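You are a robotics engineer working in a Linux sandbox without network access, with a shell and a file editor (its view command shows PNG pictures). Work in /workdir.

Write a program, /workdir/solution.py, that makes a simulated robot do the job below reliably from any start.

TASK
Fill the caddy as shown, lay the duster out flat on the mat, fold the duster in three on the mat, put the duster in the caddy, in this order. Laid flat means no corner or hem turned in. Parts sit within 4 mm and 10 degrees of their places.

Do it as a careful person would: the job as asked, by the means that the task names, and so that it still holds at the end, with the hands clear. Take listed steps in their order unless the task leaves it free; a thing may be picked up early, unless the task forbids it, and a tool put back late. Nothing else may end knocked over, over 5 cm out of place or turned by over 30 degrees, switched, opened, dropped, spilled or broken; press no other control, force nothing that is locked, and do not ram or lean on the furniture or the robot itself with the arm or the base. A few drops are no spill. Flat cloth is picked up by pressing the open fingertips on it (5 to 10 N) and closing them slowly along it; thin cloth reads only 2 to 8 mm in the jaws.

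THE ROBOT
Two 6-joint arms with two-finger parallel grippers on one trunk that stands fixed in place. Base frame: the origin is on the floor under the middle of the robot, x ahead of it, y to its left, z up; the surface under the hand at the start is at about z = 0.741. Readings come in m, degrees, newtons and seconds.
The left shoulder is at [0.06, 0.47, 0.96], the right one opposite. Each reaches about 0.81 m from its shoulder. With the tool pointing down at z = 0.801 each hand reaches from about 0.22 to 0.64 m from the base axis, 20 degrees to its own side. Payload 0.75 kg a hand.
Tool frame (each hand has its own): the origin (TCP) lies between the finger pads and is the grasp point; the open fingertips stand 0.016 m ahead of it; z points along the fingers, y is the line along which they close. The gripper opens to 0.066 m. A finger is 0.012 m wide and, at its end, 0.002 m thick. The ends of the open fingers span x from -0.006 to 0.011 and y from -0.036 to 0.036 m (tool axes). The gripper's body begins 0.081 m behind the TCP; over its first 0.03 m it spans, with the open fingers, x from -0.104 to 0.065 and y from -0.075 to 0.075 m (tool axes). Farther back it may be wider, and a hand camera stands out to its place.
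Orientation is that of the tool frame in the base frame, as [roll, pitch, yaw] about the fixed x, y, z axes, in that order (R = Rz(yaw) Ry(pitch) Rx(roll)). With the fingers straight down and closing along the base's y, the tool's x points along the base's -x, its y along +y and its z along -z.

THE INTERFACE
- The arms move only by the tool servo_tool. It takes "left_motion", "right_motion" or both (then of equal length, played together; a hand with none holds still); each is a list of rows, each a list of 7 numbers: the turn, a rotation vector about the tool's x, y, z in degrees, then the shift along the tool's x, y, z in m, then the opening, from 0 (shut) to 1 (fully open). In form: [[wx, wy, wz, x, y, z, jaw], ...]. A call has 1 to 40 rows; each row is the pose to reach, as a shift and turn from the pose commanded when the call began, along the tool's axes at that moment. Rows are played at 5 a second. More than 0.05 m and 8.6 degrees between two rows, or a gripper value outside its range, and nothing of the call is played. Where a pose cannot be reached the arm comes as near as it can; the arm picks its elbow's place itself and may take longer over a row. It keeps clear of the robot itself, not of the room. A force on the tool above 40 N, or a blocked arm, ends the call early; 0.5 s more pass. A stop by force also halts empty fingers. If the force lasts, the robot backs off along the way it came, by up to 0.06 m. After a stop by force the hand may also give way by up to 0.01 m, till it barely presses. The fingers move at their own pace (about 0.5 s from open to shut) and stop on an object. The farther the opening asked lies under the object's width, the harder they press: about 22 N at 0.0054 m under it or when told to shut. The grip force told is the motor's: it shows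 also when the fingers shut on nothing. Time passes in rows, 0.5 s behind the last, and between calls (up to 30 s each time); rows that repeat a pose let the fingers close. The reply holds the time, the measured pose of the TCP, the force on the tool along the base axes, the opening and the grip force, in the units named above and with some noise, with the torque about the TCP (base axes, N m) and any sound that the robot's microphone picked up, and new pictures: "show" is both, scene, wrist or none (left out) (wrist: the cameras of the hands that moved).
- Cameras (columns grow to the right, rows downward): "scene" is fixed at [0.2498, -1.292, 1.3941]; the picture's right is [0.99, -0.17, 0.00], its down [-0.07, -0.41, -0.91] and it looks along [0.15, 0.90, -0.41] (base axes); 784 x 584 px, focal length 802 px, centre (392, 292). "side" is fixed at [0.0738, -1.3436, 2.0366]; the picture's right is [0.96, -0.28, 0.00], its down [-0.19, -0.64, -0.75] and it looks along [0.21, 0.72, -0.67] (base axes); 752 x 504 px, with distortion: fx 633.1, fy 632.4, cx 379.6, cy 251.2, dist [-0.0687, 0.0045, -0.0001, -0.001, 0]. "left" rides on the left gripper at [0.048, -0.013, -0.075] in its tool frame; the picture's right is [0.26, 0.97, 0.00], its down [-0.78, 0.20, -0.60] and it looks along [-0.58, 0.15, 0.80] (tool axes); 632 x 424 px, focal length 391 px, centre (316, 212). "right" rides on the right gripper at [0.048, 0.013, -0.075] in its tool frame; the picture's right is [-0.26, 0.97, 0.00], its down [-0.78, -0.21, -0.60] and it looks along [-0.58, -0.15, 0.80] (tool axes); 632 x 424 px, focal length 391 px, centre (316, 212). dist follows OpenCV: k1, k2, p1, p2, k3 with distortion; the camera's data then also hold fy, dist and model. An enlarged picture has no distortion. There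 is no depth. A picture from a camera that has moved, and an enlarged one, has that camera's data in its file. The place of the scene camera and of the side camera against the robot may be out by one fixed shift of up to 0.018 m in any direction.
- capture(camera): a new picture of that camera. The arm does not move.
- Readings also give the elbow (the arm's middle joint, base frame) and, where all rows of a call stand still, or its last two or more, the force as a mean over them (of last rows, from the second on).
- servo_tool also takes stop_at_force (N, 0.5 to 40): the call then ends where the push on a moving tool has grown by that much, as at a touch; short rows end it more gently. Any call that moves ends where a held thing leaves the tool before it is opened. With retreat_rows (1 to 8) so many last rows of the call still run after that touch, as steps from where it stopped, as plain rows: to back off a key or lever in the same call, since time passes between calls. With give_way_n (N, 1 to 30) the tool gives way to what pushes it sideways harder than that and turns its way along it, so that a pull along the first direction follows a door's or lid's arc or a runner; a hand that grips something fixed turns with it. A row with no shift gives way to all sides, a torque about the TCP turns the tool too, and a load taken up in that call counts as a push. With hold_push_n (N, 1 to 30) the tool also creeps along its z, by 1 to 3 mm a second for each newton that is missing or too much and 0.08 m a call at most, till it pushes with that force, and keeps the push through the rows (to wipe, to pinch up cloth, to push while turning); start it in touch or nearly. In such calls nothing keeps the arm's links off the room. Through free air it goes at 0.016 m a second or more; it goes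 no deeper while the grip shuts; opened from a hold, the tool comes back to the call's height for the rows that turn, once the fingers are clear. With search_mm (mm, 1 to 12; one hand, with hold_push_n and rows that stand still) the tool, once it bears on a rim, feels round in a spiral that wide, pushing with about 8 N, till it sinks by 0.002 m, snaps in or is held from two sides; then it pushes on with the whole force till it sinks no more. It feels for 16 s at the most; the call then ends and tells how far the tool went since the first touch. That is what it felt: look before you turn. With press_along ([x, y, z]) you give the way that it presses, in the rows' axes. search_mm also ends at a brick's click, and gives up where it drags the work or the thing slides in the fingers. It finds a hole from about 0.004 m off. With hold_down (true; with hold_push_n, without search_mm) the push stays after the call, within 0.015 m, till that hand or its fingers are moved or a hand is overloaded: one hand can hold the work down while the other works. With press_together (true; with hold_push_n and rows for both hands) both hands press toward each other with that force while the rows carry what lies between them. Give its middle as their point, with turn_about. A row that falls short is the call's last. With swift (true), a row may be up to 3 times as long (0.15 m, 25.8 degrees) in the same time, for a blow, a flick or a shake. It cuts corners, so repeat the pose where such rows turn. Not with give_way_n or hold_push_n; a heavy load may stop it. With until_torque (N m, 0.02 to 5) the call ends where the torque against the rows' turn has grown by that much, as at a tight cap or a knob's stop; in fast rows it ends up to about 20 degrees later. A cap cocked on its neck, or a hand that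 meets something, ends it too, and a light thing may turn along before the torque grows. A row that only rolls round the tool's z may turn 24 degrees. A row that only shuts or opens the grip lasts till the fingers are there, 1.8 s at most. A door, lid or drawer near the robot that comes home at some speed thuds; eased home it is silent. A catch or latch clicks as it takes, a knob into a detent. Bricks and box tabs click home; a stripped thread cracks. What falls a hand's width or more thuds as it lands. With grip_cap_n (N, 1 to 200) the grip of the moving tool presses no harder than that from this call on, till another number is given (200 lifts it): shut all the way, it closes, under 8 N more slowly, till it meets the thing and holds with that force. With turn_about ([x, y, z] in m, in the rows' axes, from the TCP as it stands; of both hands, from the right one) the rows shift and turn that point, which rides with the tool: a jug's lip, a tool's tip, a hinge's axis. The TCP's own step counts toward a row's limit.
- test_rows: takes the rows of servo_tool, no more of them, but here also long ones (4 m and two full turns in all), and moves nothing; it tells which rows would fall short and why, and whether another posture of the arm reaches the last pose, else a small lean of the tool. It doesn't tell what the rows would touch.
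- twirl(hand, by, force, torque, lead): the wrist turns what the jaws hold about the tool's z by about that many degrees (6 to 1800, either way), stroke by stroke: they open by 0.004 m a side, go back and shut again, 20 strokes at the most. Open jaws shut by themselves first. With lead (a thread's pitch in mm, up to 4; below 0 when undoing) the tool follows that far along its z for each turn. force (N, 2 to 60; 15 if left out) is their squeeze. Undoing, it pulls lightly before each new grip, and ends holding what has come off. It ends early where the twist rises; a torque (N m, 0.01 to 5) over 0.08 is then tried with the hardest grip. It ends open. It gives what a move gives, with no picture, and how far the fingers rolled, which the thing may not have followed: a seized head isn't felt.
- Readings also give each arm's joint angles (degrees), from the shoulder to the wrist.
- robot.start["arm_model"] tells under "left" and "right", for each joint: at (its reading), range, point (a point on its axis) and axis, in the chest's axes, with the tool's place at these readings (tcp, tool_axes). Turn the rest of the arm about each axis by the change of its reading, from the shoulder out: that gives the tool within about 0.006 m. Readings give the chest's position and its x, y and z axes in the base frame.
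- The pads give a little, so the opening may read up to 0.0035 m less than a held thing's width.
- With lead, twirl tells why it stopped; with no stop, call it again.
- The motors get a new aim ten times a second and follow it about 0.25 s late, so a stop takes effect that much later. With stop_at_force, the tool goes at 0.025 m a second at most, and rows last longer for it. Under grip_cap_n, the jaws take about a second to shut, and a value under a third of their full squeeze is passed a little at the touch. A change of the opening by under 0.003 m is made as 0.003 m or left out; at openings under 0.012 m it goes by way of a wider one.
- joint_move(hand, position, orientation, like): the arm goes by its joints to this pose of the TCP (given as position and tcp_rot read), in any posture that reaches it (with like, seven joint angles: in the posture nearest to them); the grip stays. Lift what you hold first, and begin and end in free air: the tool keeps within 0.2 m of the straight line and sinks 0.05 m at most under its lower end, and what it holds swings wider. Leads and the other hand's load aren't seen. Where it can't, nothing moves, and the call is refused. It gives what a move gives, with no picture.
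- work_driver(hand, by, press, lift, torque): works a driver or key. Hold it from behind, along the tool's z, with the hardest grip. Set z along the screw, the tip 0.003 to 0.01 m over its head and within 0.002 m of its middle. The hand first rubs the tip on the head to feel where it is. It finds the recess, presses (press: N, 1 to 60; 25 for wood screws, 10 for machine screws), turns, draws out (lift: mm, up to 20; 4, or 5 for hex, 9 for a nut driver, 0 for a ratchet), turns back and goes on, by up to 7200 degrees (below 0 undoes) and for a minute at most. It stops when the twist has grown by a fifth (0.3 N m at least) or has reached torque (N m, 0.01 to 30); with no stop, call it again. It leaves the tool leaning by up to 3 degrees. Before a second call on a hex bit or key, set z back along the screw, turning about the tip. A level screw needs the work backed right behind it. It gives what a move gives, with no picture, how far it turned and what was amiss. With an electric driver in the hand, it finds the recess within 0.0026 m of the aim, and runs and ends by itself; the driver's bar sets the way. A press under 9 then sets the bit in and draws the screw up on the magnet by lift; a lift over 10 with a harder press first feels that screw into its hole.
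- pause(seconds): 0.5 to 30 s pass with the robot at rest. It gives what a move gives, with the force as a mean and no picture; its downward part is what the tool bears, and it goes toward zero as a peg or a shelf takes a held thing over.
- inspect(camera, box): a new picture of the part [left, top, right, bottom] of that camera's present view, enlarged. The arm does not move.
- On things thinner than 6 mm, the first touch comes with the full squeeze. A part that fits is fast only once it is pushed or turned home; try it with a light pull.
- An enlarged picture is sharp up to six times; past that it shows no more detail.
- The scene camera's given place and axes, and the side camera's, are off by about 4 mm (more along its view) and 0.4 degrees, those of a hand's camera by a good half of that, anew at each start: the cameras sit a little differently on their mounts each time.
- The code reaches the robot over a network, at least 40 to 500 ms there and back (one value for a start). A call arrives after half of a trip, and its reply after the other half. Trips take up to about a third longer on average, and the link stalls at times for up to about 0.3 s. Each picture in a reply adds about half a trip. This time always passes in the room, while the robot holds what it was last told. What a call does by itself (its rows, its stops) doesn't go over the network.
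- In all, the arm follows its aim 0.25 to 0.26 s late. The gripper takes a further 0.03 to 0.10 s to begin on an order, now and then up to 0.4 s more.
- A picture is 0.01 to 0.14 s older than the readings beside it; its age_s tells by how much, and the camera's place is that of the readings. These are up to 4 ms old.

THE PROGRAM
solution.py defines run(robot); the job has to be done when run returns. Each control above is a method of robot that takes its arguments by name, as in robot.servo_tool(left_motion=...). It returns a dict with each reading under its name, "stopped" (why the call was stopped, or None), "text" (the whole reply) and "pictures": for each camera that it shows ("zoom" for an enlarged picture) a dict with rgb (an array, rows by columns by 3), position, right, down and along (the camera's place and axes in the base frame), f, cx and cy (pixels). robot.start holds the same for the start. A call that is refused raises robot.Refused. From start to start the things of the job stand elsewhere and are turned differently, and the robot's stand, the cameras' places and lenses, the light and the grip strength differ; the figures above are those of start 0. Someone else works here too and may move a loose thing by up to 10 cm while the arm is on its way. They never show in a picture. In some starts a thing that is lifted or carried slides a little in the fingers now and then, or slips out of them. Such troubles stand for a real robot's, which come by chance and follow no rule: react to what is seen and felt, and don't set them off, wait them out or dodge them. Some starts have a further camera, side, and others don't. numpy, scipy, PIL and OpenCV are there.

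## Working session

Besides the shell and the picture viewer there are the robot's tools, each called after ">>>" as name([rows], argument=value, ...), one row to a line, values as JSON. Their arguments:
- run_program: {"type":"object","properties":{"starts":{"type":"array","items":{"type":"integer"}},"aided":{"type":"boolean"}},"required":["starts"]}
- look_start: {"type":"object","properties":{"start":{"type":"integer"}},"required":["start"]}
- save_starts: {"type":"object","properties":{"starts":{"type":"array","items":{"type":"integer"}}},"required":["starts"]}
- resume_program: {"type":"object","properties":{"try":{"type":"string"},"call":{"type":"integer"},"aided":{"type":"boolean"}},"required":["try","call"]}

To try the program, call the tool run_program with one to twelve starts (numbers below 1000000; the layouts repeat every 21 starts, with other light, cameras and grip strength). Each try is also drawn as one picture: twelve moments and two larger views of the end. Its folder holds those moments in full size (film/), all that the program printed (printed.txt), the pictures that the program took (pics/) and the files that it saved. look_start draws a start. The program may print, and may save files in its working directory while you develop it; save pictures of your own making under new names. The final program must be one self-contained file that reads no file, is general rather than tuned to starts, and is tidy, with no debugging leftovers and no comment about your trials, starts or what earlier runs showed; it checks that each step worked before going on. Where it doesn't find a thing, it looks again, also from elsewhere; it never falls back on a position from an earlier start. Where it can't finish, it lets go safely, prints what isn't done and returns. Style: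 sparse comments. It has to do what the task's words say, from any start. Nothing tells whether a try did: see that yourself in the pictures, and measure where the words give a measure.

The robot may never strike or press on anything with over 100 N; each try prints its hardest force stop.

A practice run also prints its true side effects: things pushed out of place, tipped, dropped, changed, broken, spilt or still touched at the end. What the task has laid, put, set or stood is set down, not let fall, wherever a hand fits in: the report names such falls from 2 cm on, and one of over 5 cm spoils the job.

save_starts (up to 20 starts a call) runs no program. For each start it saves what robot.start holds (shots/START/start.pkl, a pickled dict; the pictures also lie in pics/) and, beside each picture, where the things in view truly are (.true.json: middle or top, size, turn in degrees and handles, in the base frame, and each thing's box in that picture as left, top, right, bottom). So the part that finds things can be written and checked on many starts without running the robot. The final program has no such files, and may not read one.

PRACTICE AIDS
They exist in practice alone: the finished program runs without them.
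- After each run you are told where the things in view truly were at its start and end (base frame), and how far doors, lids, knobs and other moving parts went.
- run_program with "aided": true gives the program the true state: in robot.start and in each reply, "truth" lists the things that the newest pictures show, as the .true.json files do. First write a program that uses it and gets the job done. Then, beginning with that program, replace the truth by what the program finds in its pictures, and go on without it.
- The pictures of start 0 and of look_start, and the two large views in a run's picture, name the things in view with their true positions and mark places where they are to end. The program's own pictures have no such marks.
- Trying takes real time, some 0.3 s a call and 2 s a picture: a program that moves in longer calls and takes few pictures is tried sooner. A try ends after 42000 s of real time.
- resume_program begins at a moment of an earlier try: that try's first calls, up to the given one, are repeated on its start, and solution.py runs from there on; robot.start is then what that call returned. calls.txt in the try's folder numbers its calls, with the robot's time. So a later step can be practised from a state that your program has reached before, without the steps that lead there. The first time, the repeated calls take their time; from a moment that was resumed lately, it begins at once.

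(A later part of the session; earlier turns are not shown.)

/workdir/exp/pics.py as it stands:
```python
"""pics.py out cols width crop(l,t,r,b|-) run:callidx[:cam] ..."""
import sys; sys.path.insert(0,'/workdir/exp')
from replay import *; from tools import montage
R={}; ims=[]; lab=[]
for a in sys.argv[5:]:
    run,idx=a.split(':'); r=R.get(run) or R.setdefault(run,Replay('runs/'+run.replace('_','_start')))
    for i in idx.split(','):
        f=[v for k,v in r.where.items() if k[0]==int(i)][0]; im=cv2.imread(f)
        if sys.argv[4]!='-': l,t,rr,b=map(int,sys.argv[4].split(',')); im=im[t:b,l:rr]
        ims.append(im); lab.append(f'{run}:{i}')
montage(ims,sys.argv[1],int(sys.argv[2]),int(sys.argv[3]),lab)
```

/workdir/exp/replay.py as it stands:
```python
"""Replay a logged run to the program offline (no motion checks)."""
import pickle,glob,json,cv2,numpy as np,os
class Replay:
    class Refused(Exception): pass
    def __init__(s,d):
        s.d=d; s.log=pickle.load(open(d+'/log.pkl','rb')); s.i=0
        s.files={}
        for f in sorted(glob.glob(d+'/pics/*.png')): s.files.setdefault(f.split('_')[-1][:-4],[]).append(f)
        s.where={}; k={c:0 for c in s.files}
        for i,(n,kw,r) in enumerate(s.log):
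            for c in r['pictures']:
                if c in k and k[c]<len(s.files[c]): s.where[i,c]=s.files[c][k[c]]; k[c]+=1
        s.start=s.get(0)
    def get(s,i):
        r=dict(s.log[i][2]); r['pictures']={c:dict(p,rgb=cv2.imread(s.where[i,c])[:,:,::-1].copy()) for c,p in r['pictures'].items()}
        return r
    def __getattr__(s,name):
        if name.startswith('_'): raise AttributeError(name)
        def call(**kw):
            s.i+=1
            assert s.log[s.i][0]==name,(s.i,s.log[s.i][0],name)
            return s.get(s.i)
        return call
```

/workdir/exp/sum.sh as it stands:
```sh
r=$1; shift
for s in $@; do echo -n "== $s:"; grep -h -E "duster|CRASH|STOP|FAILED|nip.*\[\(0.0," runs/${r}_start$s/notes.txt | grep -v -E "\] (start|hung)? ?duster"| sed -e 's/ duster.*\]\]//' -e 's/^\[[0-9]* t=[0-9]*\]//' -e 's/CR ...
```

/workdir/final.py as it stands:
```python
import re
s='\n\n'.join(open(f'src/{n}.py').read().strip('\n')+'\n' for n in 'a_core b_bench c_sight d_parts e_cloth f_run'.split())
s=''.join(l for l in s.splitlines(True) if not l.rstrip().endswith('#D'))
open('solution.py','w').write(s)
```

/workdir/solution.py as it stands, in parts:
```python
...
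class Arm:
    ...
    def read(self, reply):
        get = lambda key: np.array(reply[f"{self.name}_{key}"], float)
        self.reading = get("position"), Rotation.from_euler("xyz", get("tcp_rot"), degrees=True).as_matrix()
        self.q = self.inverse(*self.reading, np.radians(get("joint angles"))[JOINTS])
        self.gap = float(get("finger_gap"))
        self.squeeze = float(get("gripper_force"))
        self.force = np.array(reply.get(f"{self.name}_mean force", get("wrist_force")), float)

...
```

>>> run_program(starts=[169,170,171,180,181,183], aided=true)

```text
start 169: the program ran to its end; ended at 218 s after 123 calls; force stops 0; side effects: none; picture: runs/034_start169/film.png
truly, at the start (base frame, m): caddy middle [0.428, -0.366, 0.755], turned -91.0 degrees; beeswax tin middle [0.372, 0.317, 0.757], turned -152.0 degrees; cork rubbing block middle [0.358, 0.399, 0.758], turned 89.0 degrees; pale filler stick middle [0.318, 0.439, 0.765], turned 110.0 degrees; dark filler stick middle [0.273, 0.319, 0.765], turned -7.0 degrees; small oil bottle middle [0.281, 0.382, 0.781], turned -141.0 degrees; duster middle [0.534, 0.378, 0.752], its own corners [[0.413, 0.481, 0.741], [0.462, 0.26, 0.746], [0.633, 0.311, 0.742], [0.626, 0.48, 0.742]], 51% lying open; mat top [0.44, 0.015, 0.743], turned -90.0 degrees; caddy top [0.428, -0.398, 0.746], turned -91.0 degrees
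truly, at the end (base frame, m): caddy middle [0.428, -0.366, 0.755], turned -91.0 degrees; beeswax tin middle [0.372, 0.317, 0.757], turned -152.0 degrees; cork rubbing block middle [0.358, 0.399, 0.758], turned 89.0 degrees; pale filler stick middle [0.318, 0.439, 0.765], turned 110.0 degrees; dark filler stick middle [0.273, 0.319, 0.765], turned -7.0 degrees; small oil bottle middle [0.281, 0.382, 0.781], turned -141.0 degrees; duster middle [0.41, -0.415, 0.751], its own corners [[0.549, -0.41, 0.755], [0.28, -0.419, 0.755], [0.277, -0.365, 0.748], [0.543, -0.354, 0.756]], 39% lying open; mat top [0.44, 0.015, 0.743], turned -90.0 degrees; caddy top [0.428, -0.398, 0.746], turned -91.0 degrees; forked post middle [0.33, -0.561, 0.75], turned 0.0 degrees; model slat middle [0.498, -0.5, 0.745], turned 0.0 degrees; crest rail middle [0.498, -0.556, 0.747], turned 0.0 degrees; cherry plank middle [0.498, -0.61, 0.752], turned 0.0 degrees; model leg middle [0.31, -0.667, 0.768], turned -93.0 degrees; leaflet middle [0.732, -0.305, 0.873], turned -93.0 degrees
done

start 170: the program ran to its end; ended at 197 s after 119 calls; force stops 0; side effects: none; picture: runs/034_start170/film.png
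truly, at the start (base frame, m): caddy middle [0.431, -0.354, 0.755], turned -91.0 degrees; beeswax tin middle [0.295, 0.369, 0.757], turned -100.0 degrees; cork rubbing block middle [0.305, 0.453, 0.758], turned -177.0 degrees; pale filler stick middle [0.378, 0.318, 0.765], turned 72.0 degrees; dark filler stick middle [0.311, 0.298, 0.765], turned 113.0 degrees; small oil bottle middle [0.364, 0.408, 0.781], turned 61.0 degrees; duster middle [0.534, 0.378, 0.752], its own corners [[0.413, 0.481, 0.741], [0.462, 0.26, 0.746], [0.633, 0.311, 0.742], [0.626, 0.48, 0.742]], 51% lying open; mat top [0.44, 0.015, 0.743], turned -90.0 degrees; caddy top [0.431, -0.386, 0.746], turned -91.0 degrees; leaflet middle [0.769, 0.22, 0.873], turned -90.0 degrees
truly, at the end (base frame, m): caddy middle [0.431, -0.354, 0.755], turned -91.0 degrees; beeswax tin middle [0.295, 0.369, 0.757], turned -100.0 degrees; cork rubbing block middle [0.305, 0.453, 0.758], turned -177.0 degrees; pale filler stick middle [0.378, 0.318, 0.765], turned 72.0 degrees; dark filler stick middle [0.311, 0.298, 0.765], turned 113.0 degrees; small oil bottle middle [0.364, 0.408, 0.781], turned 61.0 degrees; duster middle [0.419, -0.401, 0.752], its own corners [[0.565, -0.397, 0.761], [0.295, -0.377, 0.756], [0.306, -0.351, 0.776], [0.55, -0.354, 0.755]], 37% lying open; mat top [0.44, 0.015, 0.743], turned -90.0 degrees; caddy top [0.431, -0.386, 0.746], turned -91.0 degrees; forked post middle [0.33, -0.561, 0.75], turned 0.0 degrees; model slat middle [0.498, -0.5, 0.745], turned 0.0 degrees; crest rail middle [0.498, -0.556, 0.747], turned 0.0 degrees; model leg middle [0.31, -0.667, 0.768], turned -93.0 degrees
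done

start 171: the program ran to its end; ended at 120 s after 71 calls; force stops 0; side effects: none; picture: runs/034_start171/film.png
truly, at the start (base frame, m): caddy middle [0.425, -0.35, 0.755], turned -87.0 degrees; beeswax tin middle [0.327, 0.356, 0.757], turned -75.0 degrees; cork rubbing block middle [0.395, 0.435, 0.758], turned 137.0 degrees; pale filler stick middle [0.427, 0.336, 0.765], turned 91.0 degrees; dark filler stick middle [0.429, 0.278, 0.765], turned -4.0 degrees; small oil bottle middle [0.274, 0.291, 0.781], turned 145.0 degrees; duster middle [0.534, 0.378, 0.752], its own corners [[0.413, 0.481, 0.741], [0.462, 0.26, 0.746], [0.633, 0.311, 0.742], [0.626, 0.48, 0.742]], 51% lying open; mat top [0.44, 0.015, 0.743], turned -90.0 degrees; caddy top [0.427, -0.382, 0.746], turned -87.0 degrees; leaflet middle [0.769, 0.22, 0.873], turned -90.0 degrees
truly, at the end (base frame, m): caddy middle [0.425, -0.35, 0.755], turned -87.0 degrees; beeswax tin middle [0.327, 0.356, 0.757], turned -75.0 degrees; cork rubbing block middle [0.395, 0.435, 0.758], turned 137.0 degrees; pale filler stick middle [0.426, 0.334, 0.765], turned 86.0 degrees; dark filler stick middle [0.429, 0.278, 0.765], turned -4.0 degrees; small oil bottle middle [0.274, 0.291, 0.781], turned 145.0 degrees; duster middle [0.454, 0.014, 0.746], its own corners [[0.488, 0.148, 0.747], [0.472, -0.123, 0.749], [0.539, -0.125, 0.751], [0.544, 0.154, 0.746]], 60% lying open; mat top [0.44, 0.015, 0.743], turned -90.0 degrees; caddy top [0.427, -0.382, 0.746], turned -87.0 degrees
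spoilt

start 180: the program ran to its end; ended at 164 s after 97 calls; force stops 0; side effects: none; picture: runs/034_start180/film.png
truly, at the start (base frame, m): caddy middle [0.506, -0.424, 0.755], turned -90.0 degrees; beeswax tin middle [0.355, 0.363, 0.757], turned 80.0 degrees; cork rubbing block middle [0.468, 0.261, 0.758], turned 168.0 degrees; pale filler stick middle [0.414, 0.259, 0.765], turned 51.0 degrees; dark filler stick middle [0.309, 0.265, 0.765], turned -168.0 degrees; small oil bottle middle [0.43, 0.333, 0.781], turned 8.0 degrees; duster middle [0.584, 0.328, 0.752], its own corners [[0.463, 0.431, 0.741], [0.512, 0.211, 0.746], [0.683, 0.261, 0.742], [0.676, 0.43, 0.742]], 51% lying open; mat top [0.49, -0.035, 0.743], turned -90.0 degrees; caddy top [0.506, -0.456, 0.746], turned -90.0 degrees
truly, at the end (base frame, m): caddy middle [0.506, -0.424, 0.755], turned -90.0 degrees; beeswax tin middle [0.355, 0.363, 0.757], turned 80.0 degrees; cork rubbing block middle [0.464, 0.254, 0.758], turned 151.0 degrees; pale filler stick middle [0.414, 0.259, 0.765], turned 51.0 degrees; dark filler stick middle [0.309, 0.265, 0.765], turned -168.0 degrees; small oil bottle middle [0.43, 0.333, 0.781], turned 8.0 degrees; duster middle [0.457, -0.021, 0.745], its own corners [[0.559, 0.111, 0.744], [0.55, -0.163, 0.744], [0.48, -0.151, 0.748], [0.487, 0.119, 0.744]], 61% lying open; mat top [0.49, -0.035, 0.743], turned -90.0 degrees; caddy top [0.506, -0.456, 0.746], turned -90.0 degrees
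spoilt

start 181: the program ran to its end; ended at 132 s after 91 calls; force stops 0; side effects: none; picture: runs/034_start181/film.png
truly, at the start (base frame, m): caddy middle [0.518, -0.469, 0.755], turned -88.0 degrees; beeswax tin middle [0.356, 0.32, 0.757], turned 1.0 degrees; cork rubbing block middle [0.456, 0.283, 0.758], turned -113.0 degrees; pale filler stick middle [0.45, 0.235, 0.765], turned -1.0 degrees; dark filler stick middle [0.341, 0.212, 0.765], turned 40.0 degrees; small oil bottle middle [0.404, 0.217, 0.781], turned -17.0 degrees; duster middle [0.584, 0.278, 0.752], its own corners [[0.463, 0.381, 0.741], [0.512, 0.16, 0.746], [0.683, 0.211, 0.742], [0.676, 0.38, 0.742]], 51% lying open; mat top [0.49, -0.085, 0.743], turned -90.0 degrees; caddy top [0.52, -0.501, 0.746], turned -88.0 degrees
truly, at the end (base frame, m): caddy middle [0.518, -0.469, 0.755], turned -88.0 degrees; beeswax tin middle [0.356, 0.32, 0.757], turned 1.0 degrees; cork rubbing block middle [0.456, 0.283, 0.758], turned -114.0 degrees; pale filler stick middle [0.45, 0.235, 0.765], turned -1.0 degrees; dark filler stick middle [0.341, 0.212, 0.765], turned 40.0 degrees; small oil bottle middle [0.404, 0.217, 0.781], turned -17.0 degrees; duster middle [0.455, 0.002, 0.747], its own corners [[0.479, 0.15, 0.748], [0.469, -0.124, 0.748], [0.547, -0.142, 0.746], [0.55, 0.137, 0.746]], 65% lying open; mat top [0.49, -0.085, 0.743], turned -90.0 degrees; caddy top [0.52, -0.501, 0.746], turned -88.0 degrees
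spoilt

start 183: the program ran to its end; ended at 252 s after 141 calls; force stops 0; side effects: none; picture: runs/034_start183/film.png
truly, at the start (base frame, m): caddy middle [0.523, -0.412, 0.755], turned -88.0 degrees; beeswax tin middle [0.315, 0.243, 0.757], turned 66.0 degrees; cork rubbing block middle [0.401, 0.4, 0.758], turned 92.0 degrees; pale filler stick middle [0.412, 0.272, 0.765], turned 22.0 degrees; dark filler stick middle [0.291, 0.318, 0.765], turned -12.0 degrees; small oil bottle middle [0.352, 0.32, 0.781], turned -61.0 degrees; duster middle [0.584, 0.328, 0.752], its own corners [[0.463, 0.431, 0.741], [0.512, 0.21, 0.746], [0.683, 0.261, 0.742], [0.676, 0.43, 0.742]], 51% lying open; mat top [0.49, -0.035, 0.743], turned -90.0 degrees; caddy top [0.524, -0.444, 0.746], turned -88.0 degrees
truly, at the end (base frame, m): caddy middle [0.523, -0.412, 0.755], turned -88.0 degrees; beeswax tin middle [0.315, 0.243, 0.757], turned 66.0 degrees; cork rubbing block middle [0.401, 0.4, 0.758], turned 92.0 degrees; pale filler stick middle [0.412, 0.272, 0.765], turned 22.0 degrees; dark filler stick middle [0.291, 0.318, 0.765], turned -12.0 degrees; small oil bottle middle [0.352, 0.32, 0.781], turned -61.0 degrees; duster middle [0.504, -0.472, 0.757], its own corners [[0.653, -0.481, 0.747], [0.384, -0.459, 0.75], [0.366, -0.4, 0.749], [0.609, -0.408, 0.763]], 48% lying open; mat top [0.49, -0.035, 0.743], turned -90.0 degrees; caddy top [0.524, -0.444, 0.746], turned -88.0 degrees; model slat middle [0.548, -0.55, 0.745], turned 0.0 degrees; crest rail middle [0.548, -0.606, 0.747], turned 0.0 degrees; cherry plank middle [0.548, -0.66, 0.752], turned 0.0 degrees; dark plank middle [0.548, -0.703, 0.752], turned 0.0 degrees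; forked post middle [0.38, -0.611, 0.75], turned 0.0 degrees; leaflet middle [0.853, -0.311, 0.873], turned -93.0 degrees; cherry plank middle [0.548, -0.746, 0.752], turned 0.0 degrees
the duster could not be brought further
```

```bash
cd /workdir; ls -d runs/03[3-9]*; for s in 169 170 171 180 181 183; do echo == $s; grep -h "see\|duster\|aimed\|pinch\|MISHAP\|tray" runs/034_start$s/notes.txt | sed -n '/drawn/,$p' | grep -v "above\|down" | sed 's/ t=[0-9]*//; s/(\[.*//' | cut -c1-125 | head -19; done
```

```text
runs/033_start168
runs/033_start169
runs/033_start172
runs/033_start173
runs/033_start180
runs/033_start182
runs/034_start169
runs/034_start170
runs/034_start171
runs/034_start180
runs/034_start181
runs/034_start183
== 169
[69] drawn duster [[0.292, 0.118, 0.77], [0.281, -0.111, 0.773], [0.548, -0.125, 0.744], [0.536, 0.155, 0.745]] 0.97 0.773
[71] top duster [[0.373, 0.119, 0.841], [0.369, -0.11, 0.85], [0.549, -0.124, 0.745], [0.536, 0.155, 0.746]] 0.73 0.85
[73] over duster [[0.442, 0.118, 0.773], [0.44, -0.108, 0.78], [0.549, -0.124, 0.745], [0.536, 0.155, 0.745]] 0.67 0.78
[73] aimed [0.265 0.4637]
[80] see 0.622 1.0 [0.2899 0.181 ] 14 12 [
[80]  duster [[0.479, 0.139, 0.749], [0.465, -0.134, 0.749], [0.55, -0.124, 0.746], [0.538, 0.155, 0.746]] 0.65 0.762
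[89] pinch [(0.0018, 33.1), (0.0018, 33.1)]
[90] drawn duster [[0.5, 0.13, 0.754], [0.475, -0.136, 0.749], [0.525, -0.105, 0.765], [0.54, 0.121, 0.769]] 0.6 0.782
[92] top duster [[0.455, 0.129, 0.8], [0.438, -0.131, 0.783], [0.439, -0.107, 0.837], [0.444, 0.12, 0.833]] 0.31 0.845
[94] over duster [[0.418, 0.135, 0.748], [0.414, -0.128, 0.746], [0.382, -0.104, 0.771], [0.385, 0.118, 0.766]] 0.34 0.779
[94] aimed [0.553 0.364]
[101] see 0.377 1.0 [0.298 0.1114] 19 10 [
[101]  duster [[0.409, 0.134, 0.752], [0.414, -0.134, 0.746], [0.345, -0.125, 0.746], [0.359, 0.147, 0.752]] 0.38 0.765
[111] pinch [(0.0023, 31.8)]
[114] raised duster [[0.408, 0.131, 0.754], [0.409, -0.094, 0.824], [0.36, -0.098, 0.823], [0.354, 0.135, 0.753]] 0.31 0.837
[123] tray 0.331 [-0.1539 -0.0566] [0.1145 0.053 ] 1.0
[123]  duster [[0.549, -0.41, 0.755], [0.28, -0.419, 0.755], [0.277, -0.365, 0.748], [0.543, -0.354, 0.756]] 0.39 0.769
== 170
[63] drawn duster [[0.291, 0.119, 0.758], [0.287, -0.115, 0.779], [0.542, -0.138, 0.745], [0.544, 0.14, 0.746]] 0.98 0.779
[65] top duster [[0.394, 0.116, 0.852], [0.384, -0.118, 0.87], [0.546, -0.139, 0.746], [0.539, 0.139, 0.745]] 0.66 0.87
[67] over duster [[0.445, 0.116, 0.765], [0.434, -0.116, 0.784], [0.546, -0.139, 0.746], [0.539, 0.139, 0.745]] 0.66 0.784
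[67] aimed [0.265 0.4637]
[74] see 0.602 1.0 [0.2917 0.1777] 17 16 [
[74]  duster [[0.484, 0.119, 0.746], [0.48, -0.156, 0.744], [0.558, -0.143, 0.746], [0.536, 0.134, 0.746]] 0.64 0.761
[83] pinch [(0.0017, 33.0), (0.0017, 33.1)]
[84] drawn duster [[0.504, 0.115, 0.747], [0.487, -0.155, 0.744], [0.539, -0.126, 0.758], [0.533, 0.101, 0.764]] 0.6 0.775
[86] top duster [[0.385, 0.114, 0.757], [0.381, -0.143, 0.748], [0.43, -0.132, 0.85], [0.424, 0.091, 0.855]] 0.25 0.865
[88] over duster [[0.395, 0.113, 0.761], [0.397, -0.15, 0.749], [0.393, -0.133, 0.762], [0.387, 0.092, 0.766]] 0.33 0.775
[88] aimed [0.5572 0.3717]
[95] see 0.352 0.91 [0.2949 0.1059] 22 7 [
[95]  duster [[0.399, 0.104, 0.75], [0.389, -0.16, 0.746], [0.362, -0.167, 0.757], [0.356, 0.093, 0.752]] 0.37 0.768
[98] see 0.366 1.0 [0.2907 0.1098] 22 4 [
[98]  duster [[0.399, 0.104, 0.75], [0.389, -0.16, 0.746], [0.362, -0.167, 0.757], [0.356, 0.093, 0.752]] 0.37 0.768
[107] pinch [(0.0031, 32.8)]
[110] raised duster [[0.401, 0.101, 0.75], [0.385, -0.123, 0.812], [0.384, -0.101, 0.814], [0.352, 0.087, 0.752]] 0.3 0.826
[119] tray 0.314 [-0.1483 -0.0605] [0.1248 0.0476] 1.0
[119]  duster [[0.565, -0.397, 0.761], [0.295, -0.377, 0.756], [0.306, -0.351, 0.776], [0.55, -0.354, 0.755]] 0.37 0.776
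== 171
[60] drawn duster [[0.287, 0.114, 0.765], [0.284, -0.111, 0.775], [0.534, -0.127, 0.749], [0.542, 0.153, 0.745]] 0.95 0.775
[62] top duster [[0.42, 0.111, 0.88], [0.409, -0.114, 0.887], [0.54, -0.126, 0.75], [0.538, 0.153, 0.746]] 0.54 0.887
[64] over duster [[0.451, 0.111, 0.773], [0.438, -0.113, 0.78], [0.54, -0.126, 0.75], [0.538, 0.153, 0.746]] 0.59 0.78
[64] aimed [0.265 0.4637]
[71] see 0.561 1.0 [0.2981 0.1646] 18 15 [
[71]  duster [[0.488, 0.148, 0.747], [0.472, -0.123, 0.749], [0.539, -0.125, 0.751], [0.544, 0.154, 0.746]] 0.6 0.766
== 180
[86] drawn duster [[0.559, 0.11, 0.744], [0.544, -0.161, 0.744], [0.289, -0.123, 0.77], [0.305, 0.113, 0.772]] 0.97 0.772
[88] top duster [[0.559, 0.11, 0.744], [0.544, -0.161, 0.744], [0.375, -0.122, 0.845], [0.382, 0.11, 0.849]] 0.67 0.849
[90] over duster [[0.559, 0.11, 0.744], [0.544, -0.161, 0.744], [0.443, -0.122, 0.78], [0.453, 0.109, 0.78]] 0.6 0.78
[90] aimed [0.265 0.4637]
[97] see 0.577 1.0 [0.2911 0.1724] 13 12 [
[97]  duster [[0.559, 0.111, 0.744], [0.55, -0.163, 0.744], [0.48, -0.151, 0.748], [0.487, 0.119, 0.744]] 0.61 0.759
== 181
[80] drawn duster [[0.289, 0.111, 0.767], [0.282, -0.118, 0.772], [0.547, -0.144, 0.746], [0.548, 0.136, 0.746]] 0.99 0.772
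[82] top duster [[0.393, 0.109, 0.861], [0.386, -0.117, 0.867], [0.548, -0.144, 0.747], [0.546, 0.136, 0.746]] 0.67 0.867
[84] over duster [[0.445, 0.107, 0.774], [0.434, -0.118, 0.78], [0.548, -0.144, 0.747], [0.546, 0.136, 0.746]] 0.69 0.78
[84] aimed [0.265 0.4637]
[91] see 0.597 1.0 [0.2968 0.1722] 13 18 [
[91]  duster [[0.479, 0.15, 0.748], [0.469, -0.124, 0.748], [0.547, -0.142, 0.746], [0.55, 0.137, 0.746]] 0.65 0.769
== 183
[62] drawn duster [[0.296, 0.119, 0.756], [0.295, -0.11, 0.774], [0.558, -0.137, 0.745], [0.557, 0.143, 0.746]] 0.98 0.774
[64] top duster [[0.418, 0.124, 0.874], [0.415, -0.106, 0.888], [0.558, -0.137, 0.746], [0.557, 0.142, 0.746]] 0.6 0.888
[66] over duster [[0.447, 0.123, 0.764], [0.446, -0.107, 0.784], [0.558, -0.137, 0.746], [0.557, 0.142, 0.746]] 0.67 0.784
[66] aimed [0.265 0.4637]
[73] see 0.615 1.0 [0.2998 0.1786] 14 20 [
[73]  duster [[0.48, 0.156, 0.744], [0.493, -0.118, 0.753], [0.558, -0.137, 0.746], [0.559, 0.142, 0.746]] 0.65 0.771
[82] pinch [(0.0017, 33.2), (0.0017, 25.2)]
[83] drawn duster [[0.491, 0.154, 0.745], [0.524, -0.115, 0.753], [0.559, -0.102, 0.77], [0.555, 0.128, 0.744]] 0.62 0.77
[85] top duster [[0.37, 0.141, 0.747], [0.412, -0.114, 0.75], [0.426, -0.11, 0.879], [0.424, 0.111, 0.857]] 0.2 0.88
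[87] over duster [[0.393, 0.149, 0.754], [0.426, -0.118, 0.746], [0.409, -0.11, 0.774], [0.407, 0.111, 0.749]] 0.27 0.78
[87] aimed [0.5667 0.3803]
[94] see 0.325 0.81 [0.2965 0.1041] 35 17 [
[94]  duster [[0.377, 0.168, 0.746], [0.427, -0.093, 0.746], [0.374, -0.113, 0.744], [0.378, 0.131, 0.759]] 0.35 0.766
[97] see 0.348 1.0 [0.305 0.1057] 29 18 [
[97]  duster [[0.377, 0.168, 0.746], [0.427, -0.093, 0.746], [0.374, -0.113, 0.744], [0.378, 0.131, 0.759]] 0.35 0.766
[106] pinch [(0.0023, 30.3)]
[109] raised duster [[0.375, 0.164, 0.746], [0.43, -0.054, 0.814], [0.392, -0.076, 0.836], [0.372, 0.122, 0.764]] 0.3 0.839
[118] tray 0.376 [-0.1535 -0.0881] [0.1169 0.0568] 1.0
[118]  duster [[0.653, -0.488, 0.747], [0.384, -0.459, 0.75], [0.366, -0.4, 0.749], [0.615, -0.425, 0.764]] 0.46 0.786
```

```bash
cd /workdir && python exp/pics.py /tmp/m.png 4 330 60,0,572,424 034_169:80,101,112,123 034_170:74,98,108,119 034_183:73,97,107,118
```

```text
(no output)
```

View /tmp/m.png

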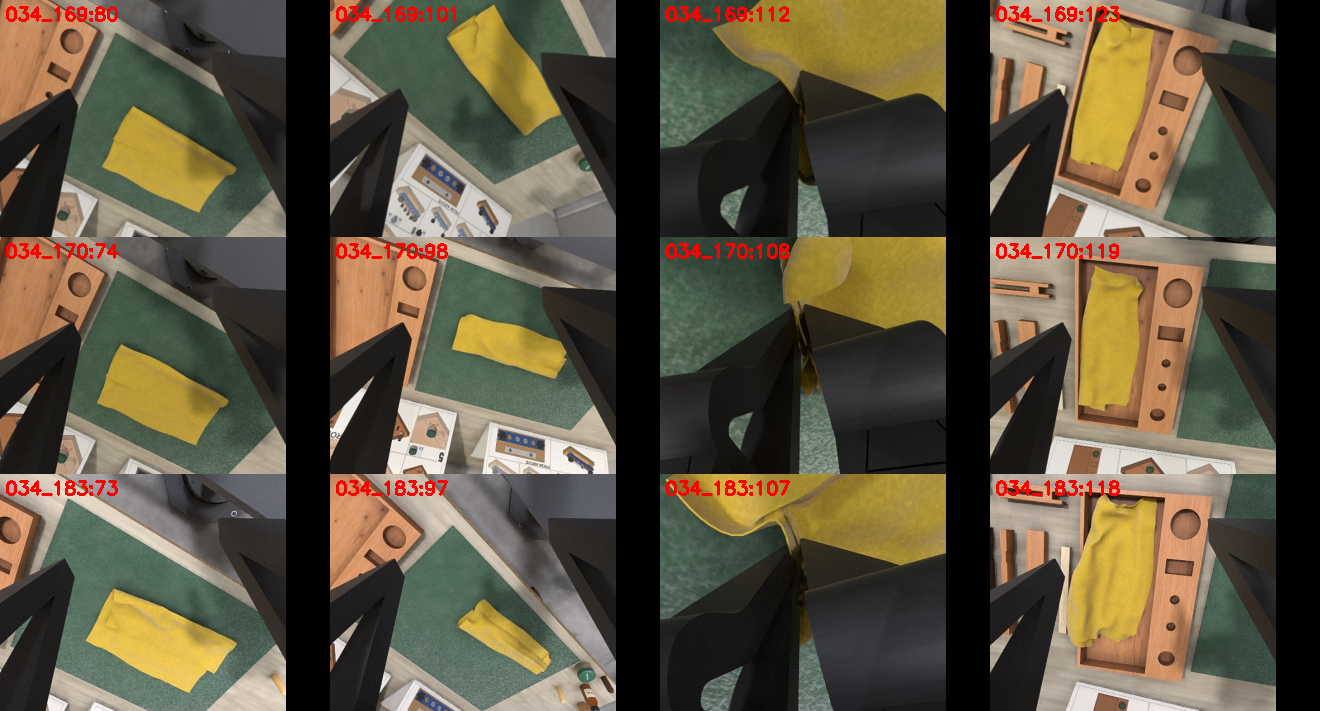

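```bash
cd /workdir && cp -r src src_bak_cfold && rm -r src && cp -r src_bak_032 src && python final.py && cmp solution.py final_032.py && echo restored && python - <<'E'
import glob,re,ast,numpy as np
for d in sorted(glob.glob('runs/0[123]*')):
    try: L=open(d+'/notes.txt').read().splitlines()
    except: continue
    if int(d[5:8])<16 or int(d[5:8])>31: continue
    for i,l in enumerate(L):
        if 'above duster' in l:
            j=max(k for k in range(i) if '] pinch' in L[k])
            gaps=[re.search(r'\(([\d.]+),',x)[1] for x in L[j:i] if 'carried' in x]
            c=np.array(ast.literal_eval(re.search(r'\[\[.*\]\]',l)[0])); z=np.sort(c[:,2])
            r=[x for x in L[j:i] if 'raised' in x]; cr=np.array(ast.literal_eval(re.search(r'\[\[.*\]\]',r[0])[0])) if r else None
            k=np.argsort(cr[:,1])[:2] if r else None
            print(d[5:],L[j].split('pinch')[1],gaps[-1],'hang z',((z-0.746)*1e3).round(),'raised',((cr[k,2]-.743)*1e3).round() if r else '')
E
```

```text
restored
016_start1  [(0.0083, 21.0)] 0.0083 hang z [  3.  52.  71. 253.] raised 
017_start42  [(0.0022, 7.7)] 0.0022 hang z [  1.  53. 219. 313.] raised 
017_start43  [(0.002, 24.2)] 0.002 hang z [  1.  54. 223. 320.] raised 
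017_start44  [(0.0019, 28.8)] 0.0019 hang z [  1.  46. 213. 315.] raised 
017_start46  [(0.0016, 24.0)] 0.0015 hang z [  1.  22. 170. 236.] raised 
017_start48  [(0.0024, 32.9)] 0.0024 hang z [  4.  61. 218. 324.] raised 
017_start49  [(0.0022, 6.2)] 0.0022 hang z [  1.  45. 208. 318.] raised 
017_start50  [(0.0023, 3.4)] 0.0023 hang z [  1.  32. 214. 301.] raised 
017_start59  [(0.0017, 33.3)] 0.0017 hang z [  1.  28. 216. 275.] raised 
018_start64  [(0.0035, 4.0)] 0.0035 hang z [ 21.  44. 295. 296.] raised [72. 58.]
018_start65  [(0.0069, 3.1)] 0.003 hang z [  4.  46. 275. 300.] raised [83. 62.]
018_start66  [(0.0021, 23.4)] 0.0021 hang z [  0.  47. 191. 314.] raised [ 6. 62.]
018_start69  [(0.002, 30.1)] 0.002 hang z [  1.  24. 166. 297.] raised [ 3. 72.]
018_start72  [(0.0015, 33.5)] 0.0015 hang z [  4.  24.  96. 297.] raised [10. 64.]
018_start73  [(0.0026, 27.7)] 0.0026 hang z [ 23.  33. 288. 310.] raised [56. 81.]
018_start75  [(0.0023, 21.3)] 0.0023 hang z [ 12.  34. 281. 303.] raised [48. 76.]
018_start76  [(0.0062, 12.2)] 0.0046 hang z [ 20.  35. 267. 290.] raised [75. 59.]
018_start78  [(0.0021, 10.4)] 0.0021 hang z [  4.  46. 228. 321.] raised [ 1. 88.]
018_start79  [(0.0017, 21.5)] 0.0017 hang z [  3.  16.  74. 286.] raised [ 3. 60.]
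018_start85  [(0.002, 25.8)] 0.002 hang z [ 20.  30. 232. 300.] raised [ 8. 88.]
018_start86  [(0.003, 7.0)] 0.003 hang z [ 26.  41. 287. 291.] raised [64. 68.]
019_start100  [(0.0034, 28.1)] 0.0034 hang z [ 49.  54. 300. 319.] raised [62. 65.]
019_start103  [(0.0025, 21.2)] 0.0025 hang z [ 39.  52. 295. 299.] raised [62. 61.]
019_start104  [(0.003, 5.0)] 0.003 hang z [ 43.  45. 302. 313.] raised [68. 76.]
019_start105  [(0.0034, 3.1)] 0.0034 hang z [ 50.  56. 308. 318.] raised [66. 67.]
019_start106  [(0.0026, 32.8)] 0.0023 hang z [ 49.  52. 302. 313.] raised [66. 60.]
019_start108  [(0.0021, 33.6)] 0.0021 hang z [ 36.  57. 290. 310.] raised [54. 64.]
019_start109  [(0.0025, 20.5)] 0.0023 hang z [ 47.  55. 294. 323.] raised [57. 76.]
019_start111  [(0.0026, 27.3)] 0.0026 hang z [ 47.  61. 314. 331.] raised [81. 86.]
020_start127  [(0.0021, 18.9)] 0.0021 hang z [  7.  46. 237. 315.] raised [ 3. 72.]
020_start128  [(0.0025, 32.8)] 0.0025 hang z [ 26.  45. 304. 316.] raised [69. 70.]
020_start129  [(0.0026, 32.1)] 0.0022 hang z [ 41.  64. 307. 333.] raised [65. 83.]
020_start132  [(0.0021, 31.8)] 0.0021 hang z [ 34.  54. 283. 319.] raised [49. 73.]
022_start141  [(0.0024, 33.3)] 0.0022 hang z [ 45.  65. 310. 322.] raised [63. 64.]
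022_start142  [(0.0021, 32.8)] 0.0023 hang z [ 35.  53. 293. 318.] raised [71. 77.]
022_start143  [(0.0024, 24.4)] 0.0021 hang z [ 17.  60. 244. 307.] raised [64. 88.]
022_start144  [(0.0026, 28.0)] 0.0029 hang z [ 48.  63. 305. 314.] raised [68. 66.]
022_start145  [(0.0027, 25.8)] 0.0027 hang z [ 45.  64. 278. 323.] raised [62. 75.]
022_start148  [(0.0017, 31.7)] 0.0014 hang z [  8.  43.  87. 309.] raised [77. 72.]
022_start149  [(0.0022, 33.1)] 0.0022 hang z [ 38.  56. 283. 326.] raised [39. 74.]
022_start150  [(0.0022, 24.9)] 0.0022 hang z [ 30.  63. 257. 332.] raised [23. 84.]
031_start168  [(0.0025, 32.9)] 0.0022 hang z [ 48.  67. 275. 326.] raised [52. 86.]
031_start169  [(0.0026, 33.6)] 0.0026 hang z [ 51.  54. 323. 329.] raised [86. 86.]
031_start172  [(0.0024, 32.8)] 0.002 hang z [ 45.  71. 249. 322.] raised [66. 82.]
031_start173  [(0.0023, 32.7)] 0.0023 hang z [ 38.  65. 307. 326.] raised [71. 75.]
031_start175  [(0.0027, 28.9)] 0.0027 hang z [ 37.  52. 304. 319.] raised [71. 75.]
031_start176  [(0.0024, 32.9)] 0.0024 hang z [ 45.  65. 306. 319.] raised [79. 82.]
031_start179  [(0.0027, 29.0)] 0.0024 hang z [ 36.  47. 311. 317.] raised [68. 66.]
031_start180  [(0.0019, 22.6)] 0.0019 hang z [  6.  50. 209. 314.] raised [ 1. 75.]
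031_start182  [(0.002, 26.4)] 0.002 hang z [  7.  55. 190. 313.] raised [ 1. 69.]
031_start185  [(0.0034, 32.1)] 0.0031 hang z [ 45.  50. 295. 312.] raised [62. 71.]
031_start186  [(0.0027, 14.3)] 0.0027 hang z [ 46.  80. 303. 337.] raised [63. 95.]
031_start187  [(0.0022, 26.9)] 0.0022 hang z [ 35.  60. 299. 317.] raised [54. 59.]
```

```bash
cd /workdir && cmp solution.py final_032.py && echo same && wc -l solution.py && ls && ls src exp
```

```text
same
1930 solution.py
build.sh
data
exp
final.py
final_032.py
pics
runs
shots
solution.py
src
src_bak_018
src_bak_019
src_bak_022
src_bak_031
src_bak_032
src_bak_cfold
start0
v
exp:
base0.py
cl.py
cloth0.py
cloth1.py
ds.py
e1.py
e10.py
e11.py
e12.py
e13.py
e14.py
e15.py
e16.py
e17.py
e18.py
e19.py
e2.py
e20.py
e21.py
e3.py
e4.py
e5.py
e6.py
e7.py
e8.py
e9.py
ed.py
ends.py
fit1.py
fit2.py
fit3.py
fit_finger.py
harness.py
kin.py
mkdata.py
mock.py
ortho.py
parts1.py
pics.py
replay.py
rv.py
stages.py
stiff.py
sum.sh
t_cad.py
t_chk.py
t_conf.py
t_conf_show.py
t_corn.py
t_hand.py
t_lack.py
t_lag.py
t_mat.py
t_out.py
t_pinch.py
t_seat.py
t_seat2.py
t_slide.py
t_stow.py
t_sv.py
t_tin.py
t_tip.py
t_tip2.py
t_told.py
t_told2.py
t_tpl.py
tools.py
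top.py
tries.py
zm.py

src:
a_core.py
b_bench.py
c_sight.py
d_parts.py
e_cloth.py
f_run.py
```

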